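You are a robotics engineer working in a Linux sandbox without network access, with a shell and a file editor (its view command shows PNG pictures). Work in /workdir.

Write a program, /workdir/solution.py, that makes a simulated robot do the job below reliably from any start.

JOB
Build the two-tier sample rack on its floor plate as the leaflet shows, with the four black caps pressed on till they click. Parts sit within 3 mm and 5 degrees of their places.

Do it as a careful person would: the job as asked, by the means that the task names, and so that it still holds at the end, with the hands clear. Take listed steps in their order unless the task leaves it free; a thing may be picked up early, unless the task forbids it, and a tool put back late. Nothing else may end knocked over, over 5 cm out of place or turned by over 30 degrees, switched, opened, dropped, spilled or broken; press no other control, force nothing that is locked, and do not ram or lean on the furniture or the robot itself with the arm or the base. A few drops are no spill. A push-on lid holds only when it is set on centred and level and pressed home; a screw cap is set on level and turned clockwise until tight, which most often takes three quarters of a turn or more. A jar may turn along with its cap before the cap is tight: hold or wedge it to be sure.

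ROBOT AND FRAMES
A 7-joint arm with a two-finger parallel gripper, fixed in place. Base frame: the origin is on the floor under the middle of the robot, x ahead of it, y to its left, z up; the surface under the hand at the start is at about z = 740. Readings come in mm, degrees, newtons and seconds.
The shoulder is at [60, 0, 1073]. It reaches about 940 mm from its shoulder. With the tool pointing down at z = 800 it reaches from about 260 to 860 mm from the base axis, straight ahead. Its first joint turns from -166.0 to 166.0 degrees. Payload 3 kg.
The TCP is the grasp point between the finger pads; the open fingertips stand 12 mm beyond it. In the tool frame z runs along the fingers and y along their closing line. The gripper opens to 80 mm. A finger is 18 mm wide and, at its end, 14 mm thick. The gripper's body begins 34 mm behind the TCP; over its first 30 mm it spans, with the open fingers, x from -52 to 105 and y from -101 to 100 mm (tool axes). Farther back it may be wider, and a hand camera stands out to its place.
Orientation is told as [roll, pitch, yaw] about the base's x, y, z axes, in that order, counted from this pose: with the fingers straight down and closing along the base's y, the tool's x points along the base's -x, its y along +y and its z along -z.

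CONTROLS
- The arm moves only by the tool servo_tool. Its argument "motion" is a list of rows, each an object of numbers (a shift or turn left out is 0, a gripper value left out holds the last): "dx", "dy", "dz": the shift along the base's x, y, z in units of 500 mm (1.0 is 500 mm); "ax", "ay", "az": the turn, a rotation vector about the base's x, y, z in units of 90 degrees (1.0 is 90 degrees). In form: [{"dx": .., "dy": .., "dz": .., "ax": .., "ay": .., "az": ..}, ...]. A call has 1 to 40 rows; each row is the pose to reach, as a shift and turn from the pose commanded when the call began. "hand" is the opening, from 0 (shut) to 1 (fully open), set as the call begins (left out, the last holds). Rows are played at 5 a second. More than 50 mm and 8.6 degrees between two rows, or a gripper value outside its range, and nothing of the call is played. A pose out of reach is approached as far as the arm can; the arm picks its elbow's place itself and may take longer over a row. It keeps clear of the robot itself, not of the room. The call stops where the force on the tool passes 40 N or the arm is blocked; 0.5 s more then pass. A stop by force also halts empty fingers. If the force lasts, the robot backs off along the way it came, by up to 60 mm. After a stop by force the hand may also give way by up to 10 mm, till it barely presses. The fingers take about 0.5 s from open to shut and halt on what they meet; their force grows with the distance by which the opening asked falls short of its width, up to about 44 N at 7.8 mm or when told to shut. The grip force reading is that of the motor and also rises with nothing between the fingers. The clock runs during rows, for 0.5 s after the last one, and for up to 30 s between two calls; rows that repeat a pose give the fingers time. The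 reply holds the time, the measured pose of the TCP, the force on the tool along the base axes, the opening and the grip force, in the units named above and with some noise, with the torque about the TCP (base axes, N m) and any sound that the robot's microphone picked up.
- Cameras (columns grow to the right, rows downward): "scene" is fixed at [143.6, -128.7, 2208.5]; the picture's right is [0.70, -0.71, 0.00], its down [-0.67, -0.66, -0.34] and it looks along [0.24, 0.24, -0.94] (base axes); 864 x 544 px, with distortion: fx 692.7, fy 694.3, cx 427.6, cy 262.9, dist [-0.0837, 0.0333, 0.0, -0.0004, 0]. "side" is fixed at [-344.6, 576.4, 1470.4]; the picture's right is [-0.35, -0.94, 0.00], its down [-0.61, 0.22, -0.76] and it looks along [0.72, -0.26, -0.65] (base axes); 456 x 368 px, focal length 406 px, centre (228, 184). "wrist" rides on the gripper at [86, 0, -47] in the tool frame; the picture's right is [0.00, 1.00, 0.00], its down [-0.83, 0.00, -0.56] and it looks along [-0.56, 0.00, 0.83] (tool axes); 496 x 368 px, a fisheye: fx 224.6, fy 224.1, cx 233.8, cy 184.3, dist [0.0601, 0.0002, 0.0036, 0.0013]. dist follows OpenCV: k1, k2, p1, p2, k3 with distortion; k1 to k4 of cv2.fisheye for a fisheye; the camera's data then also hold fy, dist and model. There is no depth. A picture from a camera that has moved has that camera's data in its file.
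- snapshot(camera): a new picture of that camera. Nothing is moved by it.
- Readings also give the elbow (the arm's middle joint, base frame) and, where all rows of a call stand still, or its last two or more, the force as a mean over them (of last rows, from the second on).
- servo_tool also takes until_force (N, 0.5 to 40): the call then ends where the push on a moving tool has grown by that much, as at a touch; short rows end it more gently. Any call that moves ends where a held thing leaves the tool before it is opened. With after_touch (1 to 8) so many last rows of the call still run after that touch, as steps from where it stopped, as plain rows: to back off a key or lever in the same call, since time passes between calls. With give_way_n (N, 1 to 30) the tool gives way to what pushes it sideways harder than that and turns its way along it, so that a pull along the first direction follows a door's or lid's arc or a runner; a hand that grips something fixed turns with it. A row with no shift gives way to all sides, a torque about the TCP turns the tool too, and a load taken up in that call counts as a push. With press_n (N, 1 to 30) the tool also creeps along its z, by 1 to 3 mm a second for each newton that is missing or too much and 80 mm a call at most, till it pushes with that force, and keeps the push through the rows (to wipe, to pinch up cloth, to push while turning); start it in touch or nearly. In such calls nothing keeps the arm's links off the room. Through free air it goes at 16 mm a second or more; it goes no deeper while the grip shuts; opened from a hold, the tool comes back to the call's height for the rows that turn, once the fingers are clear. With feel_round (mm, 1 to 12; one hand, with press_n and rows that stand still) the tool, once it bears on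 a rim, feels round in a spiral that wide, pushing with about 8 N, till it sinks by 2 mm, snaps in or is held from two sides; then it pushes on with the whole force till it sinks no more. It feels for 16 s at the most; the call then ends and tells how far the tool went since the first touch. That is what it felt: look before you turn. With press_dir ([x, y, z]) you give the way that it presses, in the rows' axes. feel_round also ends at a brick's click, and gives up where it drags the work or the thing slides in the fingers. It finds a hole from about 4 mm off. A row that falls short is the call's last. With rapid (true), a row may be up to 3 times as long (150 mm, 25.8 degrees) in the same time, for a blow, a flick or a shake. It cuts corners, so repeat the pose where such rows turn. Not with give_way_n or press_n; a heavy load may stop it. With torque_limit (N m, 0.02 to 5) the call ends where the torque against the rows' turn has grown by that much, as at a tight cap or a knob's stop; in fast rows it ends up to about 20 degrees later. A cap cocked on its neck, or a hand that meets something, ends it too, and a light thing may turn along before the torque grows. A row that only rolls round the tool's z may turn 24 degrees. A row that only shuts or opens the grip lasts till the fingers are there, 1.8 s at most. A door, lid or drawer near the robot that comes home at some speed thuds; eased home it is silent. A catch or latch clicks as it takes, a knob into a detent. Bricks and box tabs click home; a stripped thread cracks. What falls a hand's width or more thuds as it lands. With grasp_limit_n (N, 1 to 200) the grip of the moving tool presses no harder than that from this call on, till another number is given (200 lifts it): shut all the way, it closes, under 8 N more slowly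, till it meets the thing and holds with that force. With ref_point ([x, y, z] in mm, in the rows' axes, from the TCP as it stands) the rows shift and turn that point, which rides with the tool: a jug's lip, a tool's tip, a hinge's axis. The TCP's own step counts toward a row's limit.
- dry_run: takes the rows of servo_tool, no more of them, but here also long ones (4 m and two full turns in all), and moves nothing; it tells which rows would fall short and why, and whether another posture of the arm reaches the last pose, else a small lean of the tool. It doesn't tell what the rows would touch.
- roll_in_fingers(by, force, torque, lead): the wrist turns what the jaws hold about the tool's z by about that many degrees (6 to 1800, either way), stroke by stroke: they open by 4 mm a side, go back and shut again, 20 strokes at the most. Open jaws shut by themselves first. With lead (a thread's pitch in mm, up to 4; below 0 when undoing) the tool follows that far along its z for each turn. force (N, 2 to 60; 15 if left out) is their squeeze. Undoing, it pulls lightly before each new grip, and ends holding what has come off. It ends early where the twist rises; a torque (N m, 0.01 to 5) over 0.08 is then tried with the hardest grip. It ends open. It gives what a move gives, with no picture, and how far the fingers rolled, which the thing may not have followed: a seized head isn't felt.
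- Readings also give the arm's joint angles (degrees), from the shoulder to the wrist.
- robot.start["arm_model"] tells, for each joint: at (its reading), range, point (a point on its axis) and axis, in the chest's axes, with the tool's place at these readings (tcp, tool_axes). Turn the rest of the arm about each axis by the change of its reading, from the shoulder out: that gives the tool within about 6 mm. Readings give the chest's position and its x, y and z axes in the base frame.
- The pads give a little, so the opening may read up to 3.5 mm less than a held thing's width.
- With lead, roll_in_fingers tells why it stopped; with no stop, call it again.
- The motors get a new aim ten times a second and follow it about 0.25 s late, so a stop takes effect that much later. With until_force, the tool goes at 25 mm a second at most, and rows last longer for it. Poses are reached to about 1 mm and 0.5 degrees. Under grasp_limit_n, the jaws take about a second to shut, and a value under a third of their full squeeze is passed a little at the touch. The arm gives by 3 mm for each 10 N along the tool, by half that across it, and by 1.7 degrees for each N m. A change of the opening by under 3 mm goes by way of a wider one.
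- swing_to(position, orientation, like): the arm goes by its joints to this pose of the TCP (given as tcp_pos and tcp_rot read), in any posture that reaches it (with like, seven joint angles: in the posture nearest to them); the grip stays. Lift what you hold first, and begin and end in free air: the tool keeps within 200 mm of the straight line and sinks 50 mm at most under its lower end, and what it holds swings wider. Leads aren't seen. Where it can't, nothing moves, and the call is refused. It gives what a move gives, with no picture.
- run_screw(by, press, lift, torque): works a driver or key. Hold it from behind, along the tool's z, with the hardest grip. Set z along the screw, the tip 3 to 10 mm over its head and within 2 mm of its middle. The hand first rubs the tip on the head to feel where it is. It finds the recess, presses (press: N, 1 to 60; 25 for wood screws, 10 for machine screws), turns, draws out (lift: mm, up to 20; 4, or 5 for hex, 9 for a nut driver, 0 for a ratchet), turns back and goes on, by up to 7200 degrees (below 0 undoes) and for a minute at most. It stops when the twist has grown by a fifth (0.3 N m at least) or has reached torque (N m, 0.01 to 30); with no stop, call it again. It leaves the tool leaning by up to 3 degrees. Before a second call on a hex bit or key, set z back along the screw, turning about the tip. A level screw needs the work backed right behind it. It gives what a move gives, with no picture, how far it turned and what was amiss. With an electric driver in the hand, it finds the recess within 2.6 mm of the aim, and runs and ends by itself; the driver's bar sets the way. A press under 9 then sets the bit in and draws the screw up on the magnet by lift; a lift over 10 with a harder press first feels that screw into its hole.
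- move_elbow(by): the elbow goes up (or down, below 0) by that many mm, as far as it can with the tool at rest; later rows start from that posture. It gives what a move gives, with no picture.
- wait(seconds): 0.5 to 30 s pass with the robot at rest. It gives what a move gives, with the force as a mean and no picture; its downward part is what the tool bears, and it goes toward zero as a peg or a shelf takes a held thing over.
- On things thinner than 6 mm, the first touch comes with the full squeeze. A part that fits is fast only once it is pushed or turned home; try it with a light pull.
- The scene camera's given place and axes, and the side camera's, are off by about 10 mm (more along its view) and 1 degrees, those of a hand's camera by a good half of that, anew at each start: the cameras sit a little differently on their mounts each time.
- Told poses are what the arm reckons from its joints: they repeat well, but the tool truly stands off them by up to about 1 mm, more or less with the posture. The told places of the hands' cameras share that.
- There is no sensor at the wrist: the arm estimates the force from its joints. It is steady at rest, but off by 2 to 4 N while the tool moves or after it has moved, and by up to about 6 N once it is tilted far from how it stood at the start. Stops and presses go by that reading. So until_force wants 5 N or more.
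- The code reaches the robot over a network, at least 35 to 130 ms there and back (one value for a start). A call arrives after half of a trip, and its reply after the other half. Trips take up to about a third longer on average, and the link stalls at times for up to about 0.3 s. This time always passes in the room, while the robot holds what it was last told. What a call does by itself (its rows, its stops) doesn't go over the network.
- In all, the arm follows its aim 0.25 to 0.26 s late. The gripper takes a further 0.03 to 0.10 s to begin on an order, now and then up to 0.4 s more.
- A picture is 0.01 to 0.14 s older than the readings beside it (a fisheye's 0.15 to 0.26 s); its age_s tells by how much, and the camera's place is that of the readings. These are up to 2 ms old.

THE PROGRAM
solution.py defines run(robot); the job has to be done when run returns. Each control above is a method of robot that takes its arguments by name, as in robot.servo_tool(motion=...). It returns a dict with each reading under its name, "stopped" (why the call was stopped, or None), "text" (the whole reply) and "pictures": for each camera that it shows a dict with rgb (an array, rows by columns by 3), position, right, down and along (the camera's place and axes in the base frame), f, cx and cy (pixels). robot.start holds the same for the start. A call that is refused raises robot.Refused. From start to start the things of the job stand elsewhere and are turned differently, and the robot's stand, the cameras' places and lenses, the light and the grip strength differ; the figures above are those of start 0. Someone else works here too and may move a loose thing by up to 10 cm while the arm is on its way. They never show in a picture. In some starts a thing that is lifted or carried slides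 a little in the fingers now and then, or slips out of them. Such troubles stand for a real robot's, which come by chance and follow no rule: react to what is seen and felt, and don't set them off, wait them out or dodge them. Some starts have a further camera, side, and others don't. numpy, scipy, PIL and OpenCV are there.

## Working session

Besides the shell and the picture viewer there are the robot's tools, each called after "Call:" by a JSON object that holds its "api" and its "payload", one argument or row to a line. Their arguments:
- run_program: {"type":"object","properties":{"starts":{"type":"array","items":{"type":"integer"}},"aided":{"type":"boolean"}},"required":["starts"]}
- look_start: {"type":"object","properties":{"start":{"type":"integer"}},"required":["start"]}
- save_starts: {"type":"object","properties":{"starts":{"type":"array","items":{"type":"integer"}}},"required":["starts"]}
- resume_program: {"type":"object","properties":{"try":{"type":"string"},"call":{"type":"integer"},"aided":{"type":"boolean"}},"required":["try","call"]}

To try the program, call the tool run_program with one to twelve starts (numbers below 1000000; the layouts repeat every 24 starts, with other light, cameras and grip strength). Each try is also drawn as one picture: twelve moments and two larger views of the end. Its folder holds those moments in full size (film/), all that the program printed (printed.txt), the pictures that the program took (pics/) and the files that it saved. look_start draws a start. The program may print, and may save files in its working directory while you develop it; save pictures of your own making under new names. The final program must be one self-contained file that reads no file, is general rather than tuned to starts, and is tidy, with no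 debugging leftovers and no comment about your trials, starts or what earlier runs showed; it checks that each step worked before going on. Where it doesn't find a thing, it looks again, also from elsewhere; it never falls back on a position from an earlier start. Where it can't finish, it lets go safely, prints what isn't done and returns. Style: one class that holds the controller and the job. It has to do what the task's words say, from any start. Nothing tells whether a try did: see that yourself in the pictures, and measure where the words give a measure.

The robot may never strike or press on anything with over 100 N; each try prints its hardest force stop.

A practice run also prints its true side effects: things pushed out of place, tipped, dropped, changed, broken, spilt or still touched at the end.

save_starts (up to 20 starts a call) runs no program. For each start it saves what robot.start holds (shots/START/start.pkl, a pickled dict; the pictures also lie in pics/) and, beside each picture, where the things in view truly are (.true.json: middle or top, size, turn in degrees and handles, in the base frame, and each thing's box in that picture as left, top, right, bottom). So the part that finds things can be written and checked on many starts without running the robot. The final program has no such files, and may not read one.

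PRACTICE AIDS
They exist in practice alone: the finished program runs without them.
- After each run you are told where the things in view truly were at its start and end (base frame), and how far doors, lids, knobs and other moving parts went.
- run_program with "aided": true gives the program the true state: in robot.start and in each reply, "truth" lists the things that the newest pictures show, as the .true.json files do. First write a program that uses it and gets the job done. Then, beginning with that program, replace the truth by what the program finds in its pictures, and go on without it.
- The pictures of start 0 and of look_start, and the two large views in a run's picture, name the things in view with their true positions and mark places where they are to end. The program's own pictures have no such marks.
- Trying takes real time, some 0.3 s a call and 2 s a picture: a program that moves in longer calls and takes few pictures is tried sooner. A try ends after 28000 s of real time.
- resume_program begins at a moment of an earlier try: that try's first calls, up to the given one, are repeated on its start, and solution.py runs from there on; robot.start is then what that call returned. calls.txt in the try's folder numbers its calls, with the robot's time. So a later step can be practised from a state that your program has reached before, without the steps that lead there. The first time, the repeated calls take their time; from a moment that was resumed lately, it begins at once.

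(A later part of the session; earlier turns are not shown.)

```bash
cd /workdir && sed -n 1,420p src/h_job.py
```

```text
# ---------------------------------------------------------------- the job

def rack_places():
    """The leaflet's steps, part by part: the kind of the part and its pose on the plate."""
    places = [('bollard', shift(x, PIN_Y, PLATE_TOP)) for x in (-POST_X, POST_X)]
    for z in (PLATE_TOP, PLATE_TOP + TIER):
        places += [('frame', shift(-POST_X, RACK_Y, z)), ('frame', shift(POST_X, RACK_Y, z) @ turn(0, 0, 180))]
        places += [('beam', shift(0, RACK_Y + y, z + POCKET_FLOOR)) for y in (POST_Y, -POST_Y)]
        places += [('bar', shift(x, RACK_Y, z + POCKET_FLOOR + 4.5)) for x in (0, -SLOT_PITCH, SLOT_PITCH)]
    return places + [('cap', shift(x, RACK_Y + y, PLATE_TOP + 2 * TIER))
                     for x in (-POST_X, POST_X) for y in (-POST_Y, POST_Y)]


def suits(thing, number):
    """Whether a part is of the right sort for this place: the frames that latch a cap belong in the upper tier."""
    return thing.kind != 'frame' or thing.latches == (PLACES[number][1][2, 3] > TIER)


def on_rail(seat):
    """The pose of a cap that is turned as on this seat, but stands on the middle of the frame's top rail."""
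    return shift(*(0, 0, RAIL_TOP) - seat[:3, 3]) @ seat


PLACES = rack_places()
CAP_SEATS = [seat for y in (-POST_Y, POST_Y) for seat in like_poses('cap', shift(0, y, TIER))]
ROW_KEYS, STILL = ('dx', 'dy', 'dz', 'ax', 'ay', 'az'), [np.zeros(6)] * 3
# How far over its place a part hangs clear of the rack, and where it enters its guides.
CLEAR = {'bollard': 40, 'frame': 35, 'beam': 62, 'bar': 50, 'cap': 35}
ENTRY = {'bollard': 29, 'frame': 25, 'beam': 35, 'bar': 19, 'cap': 25}
# How far off its place a part may be seen, and how far over it it may be felt, and still be home.
SEEN_HOME, FELT_HOME = 4.5, 7.5
HOVER, CAP_PRESS = 80.0, 25.0
# The frames look alike, but only two have spigots that latch a cap. On those, a cap rests this far over home
# till it is pressed.
LATCH_HEIGHT = 1.3
# How many actions may pass without a further part being built in, and how many of them a setback counts for.
PATIENCE, SETBACK = 70, 5


class RackBuilder:
    """Drives the arm and builds the rack. An action that goes wrong raises RuntimeError and is made good."""

    def __init__(self, robot):
        self.robot, self.reading = robot, robot.start
        picture = robot.start['pictures']['wrist']
        self.lens, self.mount = make_lens(picture), np.eye(4)
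        self.camera = inverse(self.tool) @ camera_pose(picture)
        self.things, self.lost = [], [make_thing(kind, np.eye(4)) for kind in Counter(KIT).elements()]
        self.plate, self.holder, self.bench, self.clutter = None, None, None, None
        self.held, self.grasp, self.in_hand, self.grip_width = None, None, None, 0.0
        self.focus, self.tried, self.rounds, self.clicked, self.patience = None, [], 0, False, PATIENCE

    def log(self, *words):  # DEV
        print('%4.0f' % self.reading['time'], *[np.round(w, 2 if np.ndim(w) == 0 else 1).tolist() if isinstance(w, (float, np.ndarray, np.floating)) else w for w in words], file=LOG, flush=True)  # DEV

    # ------------------------------------------------------------ what is known

    def bodies(self, *without):
        return [(SHAPES[kind], pose) for thing in all_but(self.things, without) for kind, pose in members(thing)]

    def loose(self, *kinds):
        return [thing for thing in self.things if thing.kind in (kinds or KIT) and thing.place is None]

    def built(self):
        return [thing for thing in self.things if thing.place is not None]

    def open_places(self):
        filled = [(kind, inverse(self.plate.pose) @ pose) for thing in self.built() for kind, pose in members(thing)]
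        return [number for number, (wanted, place) in enumerate(PLACES)
                if not any(kind == wanted and pose_gap(kind, pose, place) < SEEN_HOME for kind, pose in filled)]

    def missing(self):
        return Counter(thing.kind for thing in self.lost)

    def add(self, kind, pose):
        """Takes note of a thing that is found. A part is the nearest of those that were lost."""
        thing = min((thing for thing in self.lost if thing.kind == kind),
                    key=lambda thing: pose_gap(kind, thing.pose, pose), default=make_thing(kind, pose))
        if pose_gap(kind, thing.pose, pose) > 30 and not thing.caps:
            thing.latches = None
        thing.pose, thing.place, thing.seen_closely = pose, None, False
        self.things, self.lost = self.things + [thing], all_but(self.lost, [thing])
        return thing

    def forget(self, *things):
        self.things, self.lost = all_but(self.things, things), self.lost + list(things)

    def join(self, frame, cap):
        """A cap that has clicked is part of its frame from now on."""
        frame.caps.append(inverse(frame.pose) @ cap.pose)
        frame.latches, self.things = True, all_but(self.things, [cap])

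    def unsorted_frames(self):
        """The loose frames of which it isn't known whether they latch a cap. Two of one sort tell the rest."""
        frames = [thing for thing in self.things if thing.kind == 'frame']
        for sort, frame in product((True, False), frames):
            if frame.latches is None and sum(other.latches is sort for other in frames) == 2:
                frame.latches = not sort
        return [frame for frame in self.loose('frame') if frame.latches is None]

    def rack_distance(self, thing):
        """How far a part's middle lies outside the rack's posts."""
        local = apply(inverse(self.plate.pose), middle_of(thing))
        return norm(np.maximum(abs(local[:2] - (0, RACK_Y)) - (POST_X, POST_Y), 0))

    # ------------------------------------------------------------ moving

    @property
    def tool(self):
        return tool_pose(self.reading)

    def note(self, reading):
        """Takes in the robot's reply, and checks that a held part is still there."""
        way = np.subtract(reading['tcp_pos'], self.reading['tcp_pos'])
        self.reading = reading
        self.clicked |= 'snap' in reading['text'].partition('heard')[2]
        dev_reading(self)  # DEV
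        if self.held:
            self.held.pose = self.tool @ self.in_hand
            if reading['width'] < self.grip_width - 5:
                lost, self.held = self.held, None
                self.forget(lost)
                self.focus, self.tried = middle_of(lost) - unit(way) * min(norm(way), 110), []
                raise RuntimeError(f'a {lost.kind} slipped out of the fingers')

    def servo(self, steps, **options):
        """Plays rows, each a shift and a turn from where the tool is."""
        rows = [dict(zip(ROW_KEYS, map(float, np.divide(step, (500, 500, 500, 90, 90, 90))))) for step in steps]
        self.note(self.robot.servo_tool(motion=rows, **options))

    def move(self, poses, stride=45, rest=2, **options):
        """Goes through these poses, or past those that are just out of reach. False where a touch stopped it."""
        shortfalls = 0
        while poses:
            start = self.tool
            poses = spaced(start, poses, stride)
            batch = list(takewhile(lambda pose: norm(turn_between(start, pose)) < 150, poses[:38]))
            batch += batch[-1:] * rest * (len(batch) == len(poses))
            self.servo([np.r_[pose[:3, 3] - start[:3, 3], turn_between(start, pose)] for pose in batch], **options)
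            if self.reading['stopped']:
                return False
            short_row = re.search(r'out of reach.*?row (\d+)', self.reading['text'])
            if short_row and not is_near(self.tool, batch[-1], 3, 2):
                batch, shortfalls = batch[:int(short_row[1])], shortfalls + 1
                if shortfalls > 6 or not is_near(self.tool, batch[-1], 25, 8):
                    raise RuntimeError('a pose was out of reach')
            poses = poses[len(batch):]
        return True

    def set_hand(self, opening):
        self.servo(STILL, hand=float(opening / 80))

    def carried(self):
        """Points of the open hand and of what it holds, in the tool frame."""
        points = hand_shape(80).points[::3]
        return np.vstack([points, apply(self.in_hand, SHAPES[self.held.kind].points[::3])]) if self.held else points

    def raised(self, pose, way=UP):
        """The pose, moved this way till it is clear of everything, and brought within reach."""
        heights, carried = height_map(self.things, self.held), self.carried()
        for _ in range(2):
            pose = shift(*way * lift_needed(heights, into_reach(pose), carried) / way[2]) @ pose
        return into_reach(shift(0, 0, lift_needed(heights, into_reach(pose), carried)) @ pose)

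    def travel(self, goal, **options):
        dev_drop(self, route(self.tool, goal, height_map(self.things, self.held), self.carried()))  # DEV
        if not self.move(route(self.tool, goal, height_map(self.things, self.held), self.carried()), **options):
            self.focus = self.tool[:3, 3]
            raise RuntimeError('the hand was stopped on its way')

    def hover(self, pose, way=UP, **options):
        """Travels as near to a pose as is clear of everything."""
        self.travel(self.raised(pose, way), **options)
        self.right_elbow()

    def right_elbow(self):
        """The arm lets its elbow drift aside; this brings it back on top, in steps so small that the tool stays put.

        Close to the robot, it is set a little to that side on which the forearm keeps clear of the shoulder.
        """
        start, arm, cramped = self.reading, posture(self.tool), span(self.tool) < 235
        goal = joint_angles(self.tool) + cramped * np.array([-22, 0, 26, 0, 15, 0, -10])
        aside = abs((start['elbow'] - SHOULDER) @ unit(np.cross(UP, arm.wrist)))
        if arm.bend > 15 and (aside > 30 or abs(start['joint angles'][2] - goal[2]) > (15 if cramped else 40)):
            with suppress(self.robot.Refused):
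                for angles in np.linspace(start['joint angles'], goal, int(aside / 80) + 2)[1:]:
                    self.note(self.robot.swing_to(position=start['tcp_pos'], orientation=start['tcp_rot'],
                                                  like=angles.tolist()))
            self.log('swung', aside, 'to', (self.reading['elbow'] - SHOULDER) @ unit(np.cross(UP, arm.wrist)), self.reading['joint angles'], 'in', self.reading['time'] - start['time'])  # DEV

    # ------------------------------------------------------------ seeing

    def look(self, margin=5):
        shot = self.robot.snapshot(camera='wrist')
        picture = shot['pictures']['wrist']
        dev_picture(self, picture, shot)  # DEV
        clear = clear_of_hand(self.lens, self.camera @ self.mount, self.reading['width'], margin)
        return make_view(picture, self.lens, camera_pose(picture) @ self.mount, clear)

    def look_from(self, poses, margin=5):
        views = []
        for pose in poses:
            self.hover(pose, unit(UP - 2 * (pose @ self.camera)[:3, 2]), hand=1.0)
            views.append(self.look(margin))
        return views

    def look_at(self, spot, stations, margin=5):
        """Pictures of a spot from these stations: each a side, a slope and a distance."""
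        return self.look_from([viewpoint(self.camera, spot, *station) for station in stations], margin)

    def overview(self, spot, margin=5):
        """Pictures of the whole bench round this spot, from higher than anything on it."""
        bearing = heading(spot - SHOULDER) + 12 * self.next_round()
        inner = [from_polar(390, bearing + side, 1040, 0, 10) for side in (56, 28, 0, -28, -56)]
        outer = [from_polar(620, bearing + side, 1050, -10, 3, 70) for side in (-62, -36, -10, 16, 42)]
        return self.look_from(inner + outer, margin)

    def next_round(self):
        """0, 1 and -1 in turn, so that one round of pictures is not taken from where the last one was."""
        self.rounds += 1
        return self.rounds % 3 - 1

    def survey(self):
        """Finds the plate, checks the camera's mount against it, and then finds everything else."""
        lenses = [(picture, make_lens(picture)) for picture in self.robot.start['pictures'].values()]
        views = [make_view(picture, lens, camera_pose(picture), lens.field) for picture, lens in lenses]
        rough = (self.plate.pose if self.plate else find_board(views, 'plate', (400, 0), 700))[:3, 3]
        self.things, self.mount = [], np.eye(4)
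        views = self.overview(rough, 14)
        self.lens.bench = bench_tone([view.rgb for view in views])
        for view in views:
            view.colours = classify(view.rgb, self.lens.bench)
        self.plate = self.add('plate', find_board(views, 'plate', rough, 400))
        middle = self.plate.pose[:3, 3]
        leaflet = self.add('leaflet', find_board(views, 'leaflet', middle, 600))
        views += self.look_at(middle, [(90, 56, 290), (165, 75, 270), (80, 80, 235), (0, 50, 280), (0, 82, 230),
                                       (-85, 60, 290)], 14)
        self.mount, self.plate.pose = fit_mount(views, label_forward(views, self.plate.pose))
        self.log('mount', self.mount[:3, 3], turn_between(np.eye(4), self.mount), 'plate', self.plate.pose[:3, 3], heading(self.plate.pose[:3, 0]), 'q', fit(views, SHAPES['plate'], self.plate.pose, LEVEL, reaches=())[1])  # DEV
        if fit(views, SHAPES['plate'], self.plate.pose, LEVEL, reaches=())[1] < SURE['plate']:
            raise RuntimeError('the floor plate was not found')
        self.holder = self.add('holder', find_board(views, 'holder', middle, 600))
        for thing in leaflet, self.holder:
            thing.pose = fit(views, SHAPES[thing.kind], thing.pose, LEVEL, self.bodies(thing), (10, 6, 4, 3, 2))[0]
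        self.bench = find_bench(views, middle)
        self.find_missing(views, middle, 720, 148)
        self.clutter = find_clutter(views, self.bench, self.bodies())

    def find_missing(self, views, centre, radius, height):
        if self.missing():
            space = carve(views, centre, radius, height, self.bench)
            for thing in self.things:
                for member in members(thing):
                    clear_space(space, *member)
            for kind in KIT:
                for pose in find(views, space, kind, self.missing()[kind], self.bodies()):
                    self.add(kind, pose)
                    if self.clutter is not None or tilt(pose) > 15: self.log('found', kind, pose[:3, 3], tilt(pose), 'rack', self.rack_distance(self.things[-1]))  # DEV
        self.log('missing', dict(self.missing()))  # DEV

    def refit(self, views, thing):
        """Updates a loose part's pose. False where the views don't show a part there."""
        level = len(views) == 1 or abs(thing.pose[2, :3]).max() > 0.99999
        pose, quality = fit(views, SHAPES[thing.kind], thing.pose, LEVEL if level else (4, 4, 1, 1, 1, 3),
                            self.bodies(thing), (12, 8, 5, 3, 2) if len(views) == 1 else (6, 4, 3, 2))
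        if len(views) == 1 or quality < SURE[thing.kind]: self.log('refit', thing.kind, thing.place, pose[:3, 3], 'by', pose_gap(thing.kind, pose, thing.pose), 'q', quality)  # DEV
        if quality < 0.85 * SURE[thing.kind]:
            return False
        if thing.place is None:
            thing.pose = pose
        return pose_gap(thing.kind, pose, thing.pose) < SEEN_HOME

    def refit_rack(self, views, guess=np.eye(4), reaches=(8, 4, 2)):
        """Updates the pose of the plate and of all that is built on it. False where the views don't show it."""
        rack = [self.plate] + self.built()
        bodies = [(SHAPES[kind], guess @ pose) for thing in rack for kind, pose in members(thing)]
        move, quality = fit_group(views, bodies, LEVEL, self.bodies(*rack), reaches, np.eye(3), bodies[0][1][:3, 3])
        self.log('rack by', apply(move @ guess, self.plate.pose[:3, 3]) - self.plate.pose[:3, 3], heading((move @ guess)[:3, 0]), 'q', quality)  # DEV
        if quality > SURE['plate']:
            for thing in rack:
                thing.pose = move @ guess @ thing.pose
        return quality > SURE['plate']

    def review(self, views, things, spot):
        """Checks these parts, and the rack if it is near, against views of a spot, and looks there for missing parts.

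        A part of the rack counts as there while its colour is. Only a bar can be shifted short of falling out.
        """
        if norm(spot[:2] - self.plate.pose[:2, 3]) < 240 and not self.refit_rack(views):
            rough = find_board(views, 'plate', self.plate.pose[:3, 3], 320)
            rough = rough @ turn(0, 0, 180 * (rough[:3, 0] @ self.plate.pose[:3, 0] < 0))
            self.refit_rack(views, rough @ inverse(self.plate.pose), (14, 10, 6, 4, 2))
        there = [thing for thing in things
                 if thing.place is not None and presence(views, thing.kind, thing.pose, self.bodies(thing)) > -0.1]
        fast = [thing for thing in there if thing.kind != 'bar' or is_covered('bar', thing.pose, self.bodies(thing))]
        unseen = [thing for thing in all_but(things, fast) if not self.refit(views, thing)]
        self.forget(*unseen)
        self.find_missing(views, spot, 300, 280)
        for thing in all_but(there, self.things):
            if not overlaps(thing.kind, thing.pose, self.bodies()):
                self.things, self.lost = self.things + [thing], all_but(self.lost, [thing])

    def look_around(self, spot):
        """Looks anew at all that lies round a spot."""
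        def near(things):
            return [thing for thing in things if norm((middle_of(thing) - spot)[:2]) < 200]

        spot, turned = np.r_[spot[:2], BENCH_Z + 10], 22 * self.next_round()
        stations = [(-85, 62, 280), (0, 80, 260), (0, 55, 280), (85, 62, 280), (165, 70, 270)]
        views = self.look_at(spot, [(side + turned, slope, reach) for side, slope, reach in stations])
        self.review(views, near(self.loose() + self.built()), spot)
        for thing in near(self.loose()):
            thing.seen_closely = True

    def search(self, spot):
        """Looks for the parts that are missing: round this spot, and then all over the bench."""
        if self.missing():
            self.look_around(spot)
        if self.missing():
            self.find_missing(self.overview(self.plate.pose[:3, 3]), self.plate.pose[:3, 3], 720, 148)

    def comb_bench(self, kind):
        """Looks closely at one patch of the bench after another till a part of this kind turns up."""
        middle = self.plate.pose[:3, 3]
        spots = apply(self.plate.pose, box(range(-520, 521, 260), range(-260, 261, 260), [0]))
        for spot in sorted(spots[inside_by(self.bench, spots) > 0], key=lambda spot: norm(spot - middle)):
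            count = self.missing()[kind]
            self.look_around(spot)
            if self.missing()[kind] < count:
                return
        self.patience -= PATIENCE / 3
        raise RuntimeError(f'no further {kind} is to be found')

    # ------------------------------------------------------------ handling

    def approach(self, thing, tool, opening):
        """Brings the hand over a part and looks that it still lies there. Gives the tool's pose at the part."""
        on_part, over = inverse(thing.pose) @ tool, into_reach(tool @ shift(0, 0, -HOVER), 190)
        trusted, thing.seen_closely = thing.seen_closely, False
        self.focus = middle_of(thing)
        self.tried.append(tool)
        self.hover(over, -tool[:3, 2], hand=float(opening / 80))
        if not is_near(self.tool, over, 25, 5) and not self.move([over], 5, until_force=10):
            raise RuntimeError(f'the hand met something over a {thing.kind}')
        views = [self.look()]
        if not (self.refit(views, thing) if thing.place is None else self.refit_rack(views)) and not trusted:
            raise RuntimeError(f'a {thing.kind} is not where it was')
        if hand_room(thing.pose @ on_part, opening, obstacles(self.bodies(thing))) < 0.5:
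            raise RuntimeError(f'there is no room beside a {thing.kind}')
        return thing.pose @ on_part

    def pick(self, thing, plan):
        self.log('PICK', thing.kind, 'tilt', tilt(thing.pose), polar(plan.tool), 'grasp', plan.grasp.pose[:3, 3], 'open', plan.opening, 'cost', plan.cost)  # DEV
        tool = self.approach(thing, plan.tool, plan.opening)
        way = [into_reach(tool @ shift(0, 0, -RUN_IN), 178, 717), tool @ shift(0, 0, -25), tool]
        if not self.move(way, 5, until_force=10) or not is_near(self.tool, tool, 3, 2):
            raise RuntimeError(f'the fingers did not get round a {thing.kind}')
        self.set_hand(0)
        self.log('width', self.reading['width'], 'off', apply(inverse(tool), self.tool[:3, 3]), self.reading['contact_force'])  # DEV
        if not -3.5 < self.reading['width'] - plan.grasp.width < 2:
            self.set_hand(plan.opening)
            self.forget(thing)
            raise RuntimeError(f'the fingers missed a {thing.kind}')
        self.held, self.grasp, self.grip_width = thing, plan.grasp, self.reading['width']
        thing.place, self.clicked = None, False
        self.in_hand = shift(*apply(inverse(self.tool), tool[:3, 3]) * (1, 0, 1)) @ inverse(plan.grasp.pose)
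        self.tried.append(plan.end @ plan.grasp.pose)
        if not self.move([shift(0, 0, 25) @ self.tool], 8, 0):
            raise RuntimeError(f'a {thing.kind} is caught')

    def holding_at(self, pose, height=0.0):
        """The tool pose that holds the part this high over a pose."""
        return shift(0, 0, height) @ pose @ inverse(self.in_hand)

    def easiest(self, base, places):
        """Those places, given on this base, to which the arm can bring the held part; the easiest first."""
        tools = np.array([self.holding_at(base @ place) for place in places])
        costs, twists = pose_costs(tools, ())
        costs += abs(twists - posture(self.tool).twist) / 400 + tilt(np.array(places)) / 15
        return [places[number] for number in np.argsort(costs) if costs[number] < np.inf]

    def height_over(self, pose):
        return self.held.pose[2, 3] - pose[2, 3]

    def refit_held(self, view):
        """Updates the pose of the part in the fingers, in which it may have sunk and, if it is long, tipped."""
        slack, pitches = (0.05, 0.3, 3, 0.05, 0.05, 0.3), [0]
        if self.held.kind in ('frame', 'beam'):
            slack, pitches = ((0.05, 0.3, 3, 0.05, 3, 0.3), [0]) if self.grasp.exact else ((2, 1, 2, 1, 3, 1), [0, -12, 12])
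        fits = [fit([view], SHAPES[self.held.kind], self.tool @ turn(0, pitch) @ self.in_hand, slack,
                    self.bodies(self.held), (12, 12, 8, 5, 3, 2), self.tool[:3, :3], self.tool[:3, 3]) for pitch in pitches]
        pose, quality = max(fits, key=lambda result: result[1])
        change = inverse(self.tool) @ pose @ inverse(self.in_hand)  # DEV
        self.log('in hand by', change[:3, 3], turn_between(np.eye(4), change), 'q', quality)  # DEV
        if quality > 0.3:
            self.held.pose, self.in_hand = pose, inverse(self.tool) @ pose

    def let_go(self):
        """Takes the push off the part, opens the fingers a little and draws them back."""
        if self.reading['contact_force'][2] > 6:
            self.servo([(0, 0, min(3, 0.3 * (self.reading['contact_force'][2] - 4)), 0, 0, 0)])
        thing, self.held = self.held, None
        self.set_hand(self.grip_width + RELEASE)
        self.move([self.tool @ shift(0, 0, -30), into_reach(self.tool @ shift(0, 0, -70), 190)], 15)
        return thing

    def set_down(self, pose):
        """Sets the held part on the bench, feels that it has left the fingers, and looks how it has come to rest."""
        self.hover(self.holding_at(pose, 40))
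        self.refit_held(self.look(2))
        self.move([self.holding_at(pose, 30), self.holding_at(pose, 9)], 5, 0, until_force=8)
        self.move([self.holding_at(pose, -4)], 1.5, 0, until_force=6)
        height = self.height_over(pose)
        self.log('set down at', height, self.reading['contact_force'], 'tilt', tilt(pose), polar(self.tool))  # DEV
        self.held.pose = settled(self.held.kind, pose)
        self.in_hand = inverse(self.tool) @ self.held.pose
        thing = self.let_go()
        self.set_hand(0)
        if self.reading['width'] > self.grip_width - 4:
            self.held = thing
```

```bash
cd /workdir && sed -n 421,810p src/h_job.py; cat src/i_dev.py
```

```text
            raise RuntimeError(f'a {thing.kind} clings to a finger')
        if tilt(pose) > 20 or height > FELT_HOME or not self.refit([self.look()], thing):
            self.look_around(middle_of(thing))

    def line_up(self, host, place):
        """Holds the part exactly over a place on the plate or on a loose frame."""
        for _ in range(3):
            view, before = self.look(2), self.tool
            self.refit_held(view)
            if not (self.refit_rack([view]) if host is self.plate else self.refit([view], host) or host.seen_closely):
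                raise RuntimeError(f'a {host.kind} is not where it was')
            self.move([self.holding_at(host.pose @ place, CLEAR[self.held.kind])], 10)
            if is_near(self.tool, before, 2.5, 1.5):
                return

    def enter(self, host, place, depth=-5.0):
        """Lowers the held part into its guides, to this height over home. On the rack, it may feel for them."""
        kind, heights = self.held.kind, []
        self.travel(self.holding_at(host.pose @ place, CLEAR[kind]))
        self.focus = middle_of(self.held)
        for _ in range(2):
            self.line_up(host, place)
            target = host.pose @ place
            if self.move([self.holding_at(target, ENTRY[kind])], 5, until_force=8):
                self.log('entry off', (inverse(target) @ self.held.pose)[:3, 3])  # DEV
                self.move([self.holding_at(target, depth)], 2, 0, until_force=9 if host is self.plate else 5)
            self.log('seat', (inverse(target) @ self.held.pose)[:3, 3], self.reading['contact_force'])  # DEV
            if host is self.plate and FELT_HOME < self.height_over(target) < ENTRY[kind]:
                self.servo(STILL, press_n=12, feel_round=4, press_dir=[0, 0, -1])
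                self.log('felt', (inverse(target) @ self.held.pose)[:3, 3], self.reading['contact_force'])  # DEV
            heights.append(self.height_over(target))
            if heights[-1] < max(FELT_HOME, depth + 3) or self.clicked:
                return
            self.move([shift(0, 0, CLEAR[kind] - heights[-1]) @ self.tool], 8)
        if kind in ('cap', 'bollard') and min(heights) > SPIGOT_HEIGHT - 3:
            self.in_hand = self.in_hand @ shift(*2 * SHAPES[kind].middle) @ turn(0, 180)
            raise RuntimeError(f'a {kind} seems to be upside down')
        raise RuntimeError(f'a {kind} did not go home')

    def insert(self, place):
        """Sets the held part into a place on the plate, and looks that it sits there."""
        kind = self.held.kind
        self.enter(self.plate, place)
        thing = self.let_go()
        self.set_hand(80)
        view = self.look()
        self.refit_rack([view])
        target = self.plate.pose @ place
        thing.pose, quality = fit([view], SHAPES[kind], target, (1, 1, 0.01, 0.005, 0.005, 1), self.bodies(thing),
                                  (5, 3, 2))
        self.log('PLACED', kind, (inverse(target) @ thing.pose)[:3, 3], turn_between(np.eye(4), inverse(target) @ thing.pose), 'q', quality)  # DEV
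        if kind == 'cap':
            thing.pose = target
        elif quality < 0.8 * SURE[kind] or pose_gap(kind, thing.pose, target) > SEEN_HOME:
            self.forget(thing)
            raise RuntimeError(f'a {kind} is not seen in its place')

    def press_cap(self, cap):
        """Presses a cap home with the tips of the shut fingers. It has to have clicked by then."""
        tool = min((pose @ shift(0, 0, CAP_HEIGHT + 13.5) @ DOWN for pose in like_poses('cap', cap.pose)),
                   key=lambda pose: strain(pose) + abs(posture(pose).twist - posture(self.tool).twist) / 90)
        self.focus = middle_of(cap)
        self.travel(self.raised(tool), hand=0.0)
        if self.move([shift(0, 0, 6) @ tool], 5, 0, until_force=8):
            self.move([shift(0, 0, -3) @ tool], 2, 0, until_force=6)
        if self.tool[2, 3] < tool[2, 3] + FELT_HOME:
            self.servo(STILL * 4, press_n=CAP_PRESS, press_dir=[0, 0, -1])
        height = self.tool[2, 3] - tool[2, 3]
        self.log('cap pressed', height, self.reading['contact_force'], 'clicked', self.clicked)  # DEV
        self.move([shift(0, 0, 40) @ tool], 8, 0)
        if self.clicked:
            self.join(min(self.built(), key=lambda thing: gap_between(cap, thing)), cap)
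            self.clicked = False
        elif abs(height) > 2:
            self.forget(cap)
            raise RuntimeError('a cap is not felt in its place')
        else:
            for thing in self.built():
                thing.latches = bool(thing.caps) or None
            raise RuntimeError('a cap did not click')

    def feel_latch(self, frame, place):
        """Slips the held cap onto a spigot of a loose frame, too lightly to click, and gives how far over home it rests.

        The frame's top rail serves as the gauge for that height.
        """
        self.travel(self.holding_at(frame.pose @ place, CLEAR['cap']))
        self.focus = middle_of(frame)
        self.line_up(frame, place)
        rail = frame.pose @ on_rail(place)
        self.move([self.holding_at(rail, CLEAR['cap']), self.holding_at(rail, 9)], 12)
        self.move([self.holding_at(rail, -4)], 1, 0, until_force=5)
        self.servo([(0, 0, -1.5, 0, 0, 0)] * 2)
        home = self.tool[2, 3] + TIER - RAIL_TOP
        self.log('rail', self.height_over(rail), self.reading['contact_force'])  # DEV
        self.in_hand = inverse(self.tool) @ shift(0, 0, -self.height_over(rail)) @ self.held.pose
        self.move([self.holding_at(rail, CLEAR['cap'])], 12, 0)
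        self.enter(frame, place, 7.0)
        self.move([shift(0, 0, home + 3 - self.tool[2, 3]) @ self.tool], 1)
        aim = self.tool[2, 3]
        while self.tool[2, 3] - aim < 1.7 and aim > home - 3 and not self.clicked:
            self.servo([(0, 0, -0.5, 0, 0, 0)] * 2)
            aim -= 0.5
            self.log('  aim', aim - home, self.tool[2, 3] - home, self.reading['contact_force'])  # DEV
        return self.tool[2, 3] - home

    def try_cap_on(self, frame):
        """Finds out with the held cap whether a frame latches it, if the hand has room there."""
        def has_room(place):
            return all(hand_room(self.holding_at(frame.pose @ pose), self.grip_width + RELEASE, around) > 2
                       for pose in (place, on_rail(place)))

        around = obstacles(self.bodies(self.held))
        place = next(filter(has_room, self.easiest(frame.pose, CAP_SEATS)), None)
        for _ in range(2):
            if place is not None and frame.latches is None:
                height = self.feel_latch(frame, place)
                self.log('LATCH', height, self.clicked, frame.pose[:3, 3])  # DEV
                if self.clicked:
                    cap = self.let_go()
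                    cap.pose, self.clicked = frame.pose @ place, False
                    self.join(frame, cap)
                    return
                if 0.15 < abs(height - LATCH_HEIGHT / 2) < 1.1:
                    frame.latches = bool(height > LATCH_HEIGHT / 2)
                self.move([shift(0, 0, CLEAR['cap']) @ self.tool], 4, 0)

    # ------------------------------------------------------------ getting at parts

    def free_spots(self, thing, count=3):
        """Places on the bench, the best first, where a part would lie freely and within easy reach."""
        others = [other for other in self.things if other is not thing]
        points = [apply(other.pose, SHAPES[other.kind].points[::4]) for other in others]
        tall = [own for own, other in zip(points, others) if other.kind in ('plate', 'frame', 'leaflet')]
        spots = ground_grid(self.plate.pose[:3, 3], 640, BENCH_Z)[::4, ::4].reshape(-1, 3)
        size, radius = SHAPES[thing.kind].radius, norm(spots[:, :2] - SHOULDER[:2])
        gaps = [cKDTree(np.vstack(group)[:, :2]).query(spots[:, :2])[0] for group in (points + [self.clutter], tall)]
        spare = np.min([gaps[0] - max(size, 35), gaps[1] - 130, inside_by(self.bench, spots) - size - 60,
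                        radius - 340, 700 - radius], axis=0)
        chosen = []
        for _ in range(count):
            chosen.append(spots[spare.argmax()])
            spare[norm(spots - chosen[-1]) < 70] = -np.inf
        return chosen

    def plan_aside(self, thing, *ignored):
        bodies = self.bodies(thing, *ignored)
        if not is_covered(thing.kind, thing.pose, bodies):
            plans = (plan_aside(thing.kind, thing.pose, self.free_spots(thing, count), bodies, self.tried)
                     for count in (2, 6))
            return next(filter(None, plans), None)
        return None

    def look_closer(self, thing):
        """Finds out from near by how a part lies. False where it is upright or that has been done."""
        if thing.seen_closely or tilt(thing.pose) < 15:
            return False
        self.forget(thing)
        self.look_around(middle_of(thing))
        return True

    def put_aside(self, thing):
        """Moves a part to a free spot, and turns it toward upright. False where the hand can't get at it."""
        plan = self.plan_aside(thing)
        self.log('aside', thing.kind, thing.place, plan and plan.end[:3, 3], plan and tilt(plan.end))  # DEV
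        if not plan:
            return False
        touched = [other for other in all_but(self.loose() + self.built(), [thing])
                   if thing.place is None and gap_between(thing, other) < 3]
        self.pick(thing, plan)
        self.set_down(plan.end)
        self.tried = []
        if touched:
            self.look_around(middle_of(touched[0]))
        return True

    def drag(self, thing):
        """Draws a flat part to where it can be taken, under the tips of the shut fingers. False where that is no help."""
        def is_free(pose):
            points = apply(pose, SHAPES[thing.kind].points[::4])
            return inside_by(self.bench, points).min() > 30 and norm(points[:, None] - self.clutter).min(initial=99) > 20

        bodies = self.bodies(thing)
        plan = not is_covered(thing.kind, thing.pose, bodies) and plan_drag(thing.kind, thing.pose, bodies, self.tried, is_free)
        if not plan:
            return False
        self.log('DRAG', thing.kind, polar(plan.tool), plan.pull)  # DEV
        tool = self.approach(thing, plan.tool, 0)
        if not self.move([tool @ shift(0, 0, -25), shift(0, 0, 6) @ tool], 5, 0, until_force=10):
            raise RuntimeError(f'the hand met something over a {thing.kind}')
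        self.move([shift(0, 0, -4) @ tool], 2, 0, until_force=5)
        before = self.tool[:2, 3]
        self.servo(np.outer(np.linspace(0, 1, 31), np.r_[plan.pull, 0, 0, 0]), press_n=7, press_dir=[0, 0, -1])
        thing.pose = shift(*self.tool[:2, 3] - before) @ thing.pose
        self.move([shift(0, 0, 40) @ self.tool], 10, 0)
        self.look_around(middle_of(thing))
        return True

    def unblock(self, thing):
        """Puts aside a loose part that keeps the hand from this one. False where there is none."""
        near = [other for other in self.loose() if other is not thing and gap_between(thing, other) < 100]
        if not self.plan_aside(thing, *near):
            return False
        near.sort(key=lambda other: (not self.plan_aside(thing, other), gap_between(thing, other)))
        return any(map(self.put_aside, near))

    def dismantle(self):
        """Takes a part of the latest step out of the rack again. False where that can't be done."""
        parts = sorted(self.built(), key=lambda thing: -thing.place)
        return any(map(self.put_aside, takewhile(lambda thing: thing.kind == parts[0].kind, parts)))

    def dig_out(self, thing):
        """Takes a part out of the rack where the rack keeps the hand from this one."""
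        beside, alone = (plan_lift(thing.kind, thing.pose, self.bodies(*self.loose(), *gone)) for gone in ([], self.built()))
        return bool(not beside and (alone or self.lies_on_plate(thing)) and self.dismantle())

    def free(self, things):
        """Does one thing toward having one of these parts upright and easy to take. False where nothing helps."""
        ways = self.look_closer, self.put_aside, self.unblock, self.drag, self.dig_out
        return any(way(thing) for way in ways for thing in things)

    def lies_on_plate(self, thing):
        local = apply(inverse(self.plate.pose) @ thing.pose, SHAPES[thing.kind].points)
        return (abs(local[:, :2]) < (130, 82)).all(1).any()

    def is_stray(self, thing, kind, target):
        """Whether a loose part lies on the plate, has fallen over, or is shut in once such a part is at the target."""
        if self.lies_on_plate(thing) or (tilt(thing.pose) > 15 and (thing.kind != 'frame' or kind == 'frame')):
            return True
        beside = plan_lift(thing.kind, thing.pose, self.bodies(*self.loose()) + [(SHAPES[kind], target)])
        alone = plan_lift(thing.kind, thing.pose, self.bodies(*self.loose(), *self.built()))
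        return not (beside and alone) or beside.cost > alone.cost + 1.5

    # ------------------------------------------------------------ the steps

    def choose(self, things, ends):
        """The part to bring to one of the ends, and the plan for it. Those that lie near the rack go first."""
        choices = [(thing, plan_transfer(thing.kind, thing.pose, ends, self.bodies(thing), self.tried, exact=True))
                   for thing in things if not is_covered(thing.kind, thing.pose, self.bodies(thing))]
        return min((choice for choice in choices if choice[1]), default=(None, None),
                   key=lambda choice: choice[1].cost + ramp(self.rack_distance(choice[0]), 0, 250))

    def get_at(self, kind, things):
        """Does one thing toward having one of these parts, or another of their kind, ready to take."""
        if self.free(things):
            return
        if things and not self.missing()[kind]:
            self.focus, self.tried = middle_of(things[0]), []
            self.forget(things[0])
            raise RuntimeError(f'no {kind} can be got at')
        self.comb_bench(kind)

    def sort_frames(self):
        """Does one thing toward knowing which frames latch a cap, and so belong in the upper tier."""
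        frames = self.unsorted_frames()
        if self.free(sorted((frame for frame in frames if tilt(frame.pose) > 3), key=lambda frame: -tilt(frame.pose))):
            return
        frames = [frame for frame in frames if tilt(frame.pose) <= 3] or frames
        cap, plan = self.choose(self.loose('cap'), [frame.pose @ seat for frame in frames for seat in CAP_SEATS])
        if not plan:
            self.get_at('cap', self.loose('cap'))
            return
        self.pick(cap, plan)
        for frame in frames:
            if self.held and DEV.mode: self.try_cap_on(frame); continue  # DEV
            if self.held and self.unsorted_frames():
                self.try_cap_on(frame)
        self.clear_hand()
        if all(frame.latches is None for frame in frames):
            self.free(frames[self.next_round() % len(frames):])

    def adopt(self):
        """Counts the loose parts that sit in open places to the rack. A cap is pressed home instead."""
        for number in self.open_places():
            kind, target = PLACES[number][0], self.plate.pose @ PLACES[number][1]
            for thing in self.loose(kind):
                if pose_gap(kind, thing.pose, target) < SEEN_HOME:
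                    thing.pose, self.tried = target, []
                    if kind != 'cap':
                        thing.place = number
                    elif not self.is_misbuilt():
                        self.press_cap(thing)

    def is_misbuilt(self):
        """Whether a frame may be in the wrong tier, or a part is lacking under those of a later step."""
        first = self.open_places()[0]
        self.unsorted_frames()
        return any(not suits(thing, thing.place) or (thing.place > first and thing.kind != PLACES[first][0])
                   for thing in self.built())

    def advance(self, number):
        """Does one thing toward filling this place."""
        kind, target = PLACES[number][0], self.plate.pose @ PLACES[number][1]
        if self.is_misbuilt() and (self.free([thing for thing in self.loose() if self.lies_on_plate(thing)])
                                   or self.dismantle()):
            return
        if kind == 'frame' and self.unsorted_frames():
            self.sort_frames()
            return
        things = [thing for thing in self.loose(kind) if suits(thing, number)]
        thing, plan = self.choose(things, like_poses(kind, target))
        if self.free([other for other in all_but(self.loose(), [thing]) if self.is_stray(other, kind, target)]):
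            return
        if plan:
            place = inverse(self.plate.pose) @ plan.end
            self.pick(thing, plan)
            self.insert(place)
        else:
            self.get_at(kind, things)

    def inspect(self):
        """Looks from three sides whether the parts are still in their places."""
        middle = apply(self.plate.pose, (0, RACK_Y, 130))
        views = self.look_at(middle, [(-70, 50, 270), (0, 45, 270), (0, 80, 270), (70, 50, 270)])
        self.review(views, self.built(), middle)

    def clear_hand(self):
        """Sets a held part down on a free spot, and draws the hand clear."""
        if self.held:
            kind, around = self.held.kind, obstacles(self.bodies(self.held))
            self.move([shift(0, 0, 20) @ self.tool], 5, 0)
            poses = self.easiest(np.eye(4), on_bench(kind, self.free_spots(self.held, 2), sum(STAGES[kind], [])))
            fitting = (pose for pose in poses if hand_room(self.holding_at(pose), self.grip_width + RELEASE, around) > 2)
            self.set_down(next(fitting, poses[0]))
        else:
            with suppress(RuntimeError):
                self.move([into_reach(self.tool @ shift(0, 0, -40), 190)], 10, 0)
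        with suppress(RuntimeError):
            self.move([self.raised(self.tool)], 20, 0)
        self.right_elbow()

    def recover(self):
        """Frees the hand and looks at where the trouble was."""
        focus = self.focus
        self.clear_hand()
        if self.clutter is not None:
            self.look_around(focus)
            self.search(self.plate.pose[:3, 3])

    def work(self):
        """Does the next thing that the job needs. True once the rack stands and is checked."""
        if self.clutter is None:
            self.survey()
            self.focus = self.holder.pose[:3, 3]
            self.search(self.focus)
        self.adopt()
        if self.open_places():
            self.advance(self.open_places()[0])
            return False
        self.inspect()
        self.adopt()
        return not self.open_places()

    def build(self):
        fewest, troubled = len(PLACES), False
        while self.patience > 0:
            try:
                if troubled:
                    self.recover()
                if self.work():
                    print('The rack is built.')
                    return
                troubled, self.patience = False, self.patience - 1
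            except Exception as setback:
                print(f'Setback: {setback}.')
                self.log('TROUBLE', str(setback), '' if type(setback) is RuntimeError else 'BUG ' + traceback.format_exc())  # DEV
                troubled, self.patience = True, self.patience - SETBACK
            if len(self.open_places()) < fewest:
                fewest, self.patience = len(self.open_places()), PATIENCE
            if len(PLACES) - fewest >= DEV.until or self.reading['time'] > DEV.limit: break  # DEV
        with suppress(RuntimeError, self.robot.Refused):
            self.clear_hand()
        left = Counter(PLACES[number][0] for number in self.open_places())
        print('Not done:', ', '.join(f'{count} x {kind}' for kind, count in left.items()) or 'the last check')


def run(robot):
    try:  # DEV
      dev_setup()  # DEV
      RackBuilder(robot).build()
    finally:  # DEV
      dev_save()  # DEV


import pickle, sys, traceback  # DEV
LOG = open('log.txt', 'w') if 'dev' not in sys.modules else sys.stdout  # DEV
RECORD = []  # DEV
DEV = SimpleNamespace(drop=0.0, at=(0.15, 1.0), rng=None, last=None, mode='', kinds=KIT, most=99, until=99, limit=5000)  # DEV
def dev_setup(): pass  # DEV
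def dev_reading(self):  # DEV
    usual = ('time', 'tcp_', 'contact_', 'torque', 'width', 'finger_', 'joint', 'elbow', 'chest', 'mean', 'truth')  # DEV
    for line in self.reading['text'].split('\n'):  # DEV
        if 'heard' in line or not line.startswith(usual) and 'changed by as much' not in line: self.log('  >>', line[:230], self.reading['tcp_pos'], self.reading['width'])  # DEV
def dev_picture(self, picture, shot):  # DEV
    if 'heard' in shot.get('text', ''): self.log('  >> in shot', shot['text'][:200])  # DEV
    RECORD.append(dict(picture={**picture, 'rgb': cv2.imencode('.png', picture['rgb'])[1]}, mount=self.mount, tool=self.tool, width=self.reading['width'], time=self.reading['time'], bench=self.bench, clutter=self.clutter, tone=self.lens.bench, held=[t is self.held for t in self.things], things=[(t.kind, t.pose, t.place) for t in self.things], truth=shot.get('truth'), more=[(t.latches, list(t.caps)) for t in self.things]))  # DEV
    print('#%d' % (len(RECORD) - 1), end=' ', file=LOG)  # DEV
def dev_drop(self, way):  # DEV
    DEV.rng = DEV.rng or np.random.default_rng(int(abs(self.mount[0, 3]) * 1e4) + int(self.robot.start['pictures']['wrist']['rgb'].sum()))  # DEV
    if not self.held or self.held.kind not in DEV.kinds or DEV.last == len(self.built()) or DEV.most <= 0 or norm(way[-1][:2, 3] - self.plate.pose[:2, 3]) > 150: return  # DEV
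    DEV.last = len(self.built())  # DEV
    if DEV.rng.random() > DEV.drop: return  # DEV
    DEV.most -= 1  # DEV
    way = spaced(self.tool, way, 10); k = int(DEV.rng.uniform(*DEV.at) * len(way))  # DEV
    self.move(way[:max(k, 1)], rest=0); self.log('INJECTED DROP', self.held.kind, apply(inverse(self.plate.pose), self.tool[:3, 3]))  # DEV
    self.move(way[k:k + 10] or [self.tool], rest=0, hand=float(self.grip_width + 8) / 80); self.set_hand(0)  # DEV
def dev_save(): pickle.dump(RECORD, open('record.pkl', 'wb'))  # DEV
```

```bash
cd /workdir && cat ll.sh lg.sh pv.py dev.py crop2.py mkres.py; W=220 ./ll.sh 027_start12 800 1500 | cut -c1-220 | head -120
```

```text
#!/bin/bash
# ll.sh RUN t0 t1 : log lines in that time span
sed -E 's/(#[0-9]+ )+(#[0-9]+ )/\2/' runs/$1/log.txt | awk -v a=$2 -v b=$3 '{t=($1 ~ /^#/)?$2:$1} t>=a && t<=b' | grep -v "swung\|  aim\|stops so far\|the tool went since\|entry off" | sed "s,; the commanded pose is now the measured one,,; s/out of reach, approached as far as the arm can: //" | sed -E 's/([0-9]{2})\.[0-9]+/\1/g; s/, /,/g' | cut -c1-${W:-140} | head -${N:-60}
#!/bin/bash
# lg.sh RUNPREFIX : the notable lines of each try
for d in runs/$1*; do echo "== $d t=$(sed 's/#[0-9]* //g' $d/log.txt | awk 'NF{t=$1}END{print t}') snaps=$(grep -c 'heard: snap' $d/log.txt) latch=$(grep LATCH $d/log.txt | sed 's/.*LATCH //' | awk '{printf "%s%s ",$1,($2=="True"?"!":"")}') $(tail -1 $d/printed.txt | cut -c1-150)"; grep -E "TROUBLE|>>|felt|aside|DRAG|found|INJECT|missing \{'" $d/log.txt | grep -v "row 1 (row 1\|None None\|heard: snap\|stops so far\|the tool went since\|it sank and\|left the tool\|heard: thud"| sed "s,; the commanded pose is now the measured one,," | sed -E 's/(#[0-9]+ )+(#[0-9]+ )/\2/; s/([0-9]{2})\.[0-9]+/\1/g' | cut -c1-${W:-150}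 | head -${N:-14}; done
# pv.py RUN idx... : draws recorded pictures with the believed things (negative flag r = raw)
from dev import *
R=rec(sys.argv[1]);raw='r' in sys.argv;I=[int(a) for a in sys.argv[2:] if a!='r'];ims=[]
for i in I:
    v=rview(R[i]);ims.append(draw(v,[] if raw else v.B))
mont(ims,min(len(I),2 if len(I)<5 else 3),'v/a.png',.75 if len(I)<3 else .6 if len(I)<5 else .5)
import glob,pickle,time,sys
for f in sorted(glob.glob('/workdir/src/*.py')): exec(compile(open(f).read(),f,'exec'))
from mont import mont
np.set_printoptions(suppress=True,precision=2,linewidth=170)
def toolpose(r):
    T=shift(*r['tcp_pos']);T[:3,:3]=Rotation.from_euler('xyz',r['tcp_rot'],degrees=True).as_matrix()@np.diag([-1.,1,-1]);return T
KIND={'rack floor plate':'plate','end frame':'frame','rack beam':'beam','deck bar':'bar','guard bollard':'bollard'}
def tpose(t):
    k=KIND[t['name']];return k,shift(*t['centre'][:2],t['foot_top_z'][0])@turn(0,0,t['yaw'])@shift(*-SHAPES[k].middle[:2])
def load(s):
    S=pickle.load(open(f'/workdir/runs/005_start{s}/shots.pkl','rb'))
    lens=make_lens(S[1][1]['pictures']['wrist']);V=[];lens.bench=bench_tone([a[1]['pictures']['wrist']['rgb'] for a in S[1:17]])
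    for tag,r,l in S[1:]:
        p=r['pictures']['wrist'];C=camera_pose(p)
        v=make_view(p,lens,C,clear_of_hand(lens,inverse(toolpose(l))@C,80,14));v.tag=tag;v.raw=p['rgb'];v.f=getattr(classify,'f',None);v.tool=toolpose(l);v.told=C;V.append(v)
    return S,V
def draw(v,bodies,k=2,match=True):
    im=cv2.resize(np.clip(v.rgb[:,:,::-1]*(0.6+0.4*v.valid[...,None]),0,255).astype(np.uint8),None,fx=k,fy=k,interpolation=cv2.INTER_CUBIC)
    for i,(s,p) in enumerate(bodies):
        l=match_edges(v,s,p,bodies[:i]+bodies[i+1:],2)
        for q,t,o in zip(l.pixels,l.trust,l.offset):
            cv2.circle(im,tuple(np.round(((q+.5)*k-.5)*8).astype(int)),6,(0,255,0) if t>.5 and abs(o)<1.2 else (255,0,255),-1,cv2.LINE_AA,3)
    return im
STARTS=[28,29,30,31,32,33,35,36,39,40,43,46]
def loadc(s):
    S,V=load(s);c,P=pickle.load(open('/workdir/cal.pkl','rb'))[s]
    for v in V: v.pose=v.told@c
    return S,V,P
def grid_on(im,ur,vr,k,st):
    o=im.copy()
    us=range(int(np.ceil(ur[0]/st))*st,int(ur[1]),st);vs=range(int(np.ceil(vr[0]/st))*st,int(vr[1]),st)
    for a in us: x=int(round((a-ur[0])*k));cv2.line(o,(x,0),(x,im.shape[0]),(0,255,0),1)
    for a in vs: y=int(round((vr[1]-a)*k));cv2.line(o,(0,y),(im.shape[1],y),(0,255,0),1)
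    im=cv2.addWeighted(im,.75,o,.25,0)
    for a in us: cv2.putText(im,str(a),(int((a-ur[0])*k)-8,12),0,.35,(255,255,255),1)
    for a in vs: cv2.putText(im,str(a),(0,int((vr[1]-a)*k)+3),0,.35,(255,255,255),1)
    return im
def ortho(VT,fn,ur,vr,k,st,g=1):
    U,W=np.meshgrid(np.arange(ur[0],ur[1],1/k),np.arange(vr[1],vr[0],-1/k))
    P=np.stack([np.broadcast_to(a,U.shape) for a in fn(U,W)],-1).reshape(-1,3);acc=0;n=1e-6
    for v,T in VT:
        px=project(v,apply(T,P));w=sample(v.valid,px)[:,None];acc=acc+sample(getattr(v,"raw",v.rgb).astype(np.float32),px)*w;n=n+w
    return grid_on((255*(acc/n/255)**g).reshape(*U.shape,3)[:,:,::-1].astype(np.uint8).copy(),ur,vr,k,st)
def pad(ims,ax):
    m=max(i.shape[1-ax] for i in ims)
    return np.concatenate([np.pad(i,((0,m-i.shape[0]) if ax else (0,4),(0,4) if ax else (0,m-i.shape[1]),(0,0))) for i in ims],ax)

PAL=np.array([(60,130,60),(255,0,0),(0,80,255),(0,230,230),(90,0,90),(255,150,255),(200,160,0),(255,255,255),(20,70,130)],float)
def seg(v): return (np.clip(np.tensordot(v.colours,PAL,(0,0))/np.maximum(1,v.colours.sum(0))[...,None],0,255)*(0.4+0.6*v.valid[...,None])).astype(np.uint8)

def rec(run): return pickle.load(open(glob.glob(f'/workdir/runs/{run}/record.pkl')[-1],'rb'))
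def rview(r,margin=3):
    p={**r['picture'],'rgb':cv2.imdecode(r['picture']['rgb'],1)};lens=make_lens(p);lens.bench=r['tone'];C=camera_pose(p)@r['mount']
    v=make_view(p,lens,C,clear_of_hand(lens,inverse(r['tool'])@C,r['width'],margin));v.raw=p['rgb'];v.tool=r['tool'];v.B=[(SHAPES[k],p) for k,p,_ in r['things']];return v

def state(run,i):
    r=rec(run)[i];b=RackBuilder.__new__(RackBuilder);b.things=[];b.lost=[make_thing(k,np.eye(4)) for k in Counter(KIT).elements()];b.tried=[];b.held=None;b.rounds=0;b.reading={'time':r['time']}
    b.bench,b.clutter,b.mount=r['bench'],r['clutter'],r['mount']
    for n,(k,p,place) in enumerate(r['things']):
        t=b.add(k,p);t.place=place
        if r.get('more'): t.latches,t.caps=r['more'][n]
        for _ in t.caps: b.lost=all_but(b.lost,[l for l in b.lost if l.kind=='cap'][:1])
        if k in('plate','holder'): setattr(b,k,t)
    return b
def nearest(b,x,y,kind=None): return min((t for t in b.things if kind in(None,t.kind)),key=lambda t:norm(middle_of(t)[:2]-(x,y)))
# crop2.py: zoomed raw crops round a given point
from dev import *
def crop(r,pt,mm,n=400,g=.6):
    v=rview(r);m=project(v,np.array([pt],float))[0];h=mm/norm(pt-v.pose[:3,3])*v.lens.focal[0];k=n/2/h
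    M=np.array([[-k,0,n/2+k*m[0]],[0,-k,n/2+k*m[1]]]);return cv2.warpAffine((255*(v.raw[:,:,::-1]/255.)**g).astype(np.uint8),M,(n,n),flags=cv2.INTER_CUBIC)
# mkres.py RUN IDX : python that restores the believed state of recorded picture IDX in a resumed try
from dev import *
import base64,zlib
r=rec(sys.argv[1])[int(sys.argv[2])]
st={k:r[k] for k in ('mount','bench','clutter','tone','things')};st['more']=r.get('more')
print('''
import base64, zlib
ST = pickle.loads(zlib.decompress(base64.b64decode(%r)))
init0 = RackBuilder.__init__
def init(self, robot):
    robot.start.update(robot.wait(seconds=0.5)); robot.start['pictures'] = robot.snapshot(camera='wrist')['pictures']
    init0(self, robot)
    self.mount, self.bench, self.clutter, self.lens.bench = ST['mount'], ST['bench'], ST['clutter'], ST['tone']
    for n, (k, p, place) in enumerate(ST['things']):
        t = self.add(k, p); t.place = place
        if ST['more']: t.latches, t.caps = ST['more'][n]
        for _ in t.caps: self.lost.remove([l for l in self.lost if l.kind == 'cap'][0]) if 0 else setattr(self, 'lost', all_but(self.lost, [l for l in self.lost if l.kind == 'cap'][:1]))
        if k in ('plate', 'holder'): setattr(self, k, t)
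    self.focus = self.tool[:3, 3]
RackBuilder.__init__ = init
'''%base64.b64encode(zlib.compress(pickle.dumps(st))).decode())
#81  802 in hand by [0.0,0.4,-1.6] [0.0,-0.7,0.0] q 0.9
 802 rack by [-1.1,0.3,0.0] -0.16 q 0.76
 811 seat [-0.4,0.6,1.6] [-1.9,0.2,1.0]
#82  816 rack by [0.5,-0.1,-0.0] 0.16 q 0.76
 816 PLACED beam [-0.5,0.4,0.0] [0.0,-0.0,0.2] q 0.66
 816 PICK bar tilt 0.0 [517,39,754,-0.0,0.0,50] grasp [0.0,0.0,14] open 44 cost 0.16
#83  822 refit bar None [458,329,740] by 1.12 q 0.93
 829 width 25 off [-0.3,0.3,0.2] [-0.9,-0.7,-0.1]
 833   >> heard: thud [592,-66,1000] 0.0
 833   >> stopped in row 14: the held thing left the tool [592,-66,1000] 0.0
 833 TROUBLE a bar slipped out of the fingers 
#88  852 rack by [0.2,-0.8,0.0] 0.03 q 0.67
 852 missing {'bar': 1}
#93  886 rack by [0.3,0.7,0.0] 0.03 q 0.73
 886 missing {'bar': 1}
#103  938 missing {'bar': 1}
 938 PICK bar tilt 0.0 [773,-50,754,-0.0,-0.0,17] grasp [-0.0,-0.0,14] open 44 cost 0.17
#104  959 refit bar None [551,-595,740] by 0.74 q 0.98
 965 width 25 off [0.5,0.5,0.3] [-2.1,-1.4,0.2]
#105  970 in hand by [0.0,0.1,-0.5] [0.0,-0.0,0.1] q 0.42
 970 rack by [-0.0,0.1,0.0] 0.02 q 0.75
 978 seat [0.2,0.2,0.4] [-0.6,-0.7,1.0]
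#106  983 rack by [-0.1,-0.2,0.0] 0.02 q 0.73
 983 PLACED bar [0.5,0.1,0.0] [-0.0,0.0,-0.2] q 0.72
 983 PICK bar tilt 0.0 [841,-61,760,-2.9,-14,-11] grasp [-0.0,-17,20] open 44 cost 3.49
#107  988 refit bar None [464,-756,740] by 0.84 q 0.98
 994 width 25 off [0.2,0.1,0.1] [-1.5,-0.8,0.5]
#108  999 in hand by [-0.0,-0.1,-0.2] [-0.0,0.0,-0.1] q 0.54
 999 rack by [-0.1,0.0,0.0] -0.01 q 0.71
1007 seat [-0.3,0.1,0.3] [-0.7,-1.9,1.9]
#109 1012 rack by [0.1,0.4,0.0] 0.01 q 0.74
1012 PLACED bar [0.1,1.1,0.0] [-0.0,-0.0,0.2] q 0.51
#114 1030 rack by [0.3,-0.5,0.0] -0.05 q 0.69
1030 missing {'bar': 1}
#119 1070 missing {'bar': 1}
#124 1102 missing {'bar': 1}
#129 1141 missing {'bar': 1}
#134 1174 missing {'bar': 1}
#139 1205 missing {'bar': 1}
#144 1240 missing {'bar': 1}
#149 1270 missing {'bar': 1}
#154 1300 missing {'bar': 1}
#159 1330 missing {'bar': 1}
#164 1352 missing {'bar': 1}
#169 1384 missing {'bar': 1}
#174 1406 found bar [600,29,771] 180 rack 131
1406 missing {}
#179 1429 missing {'bar': 1}
#184 1462 rack by [-0.2,-0.1,0.0] -0.03 q 0.69
1462 missing {'bar': 1}
```

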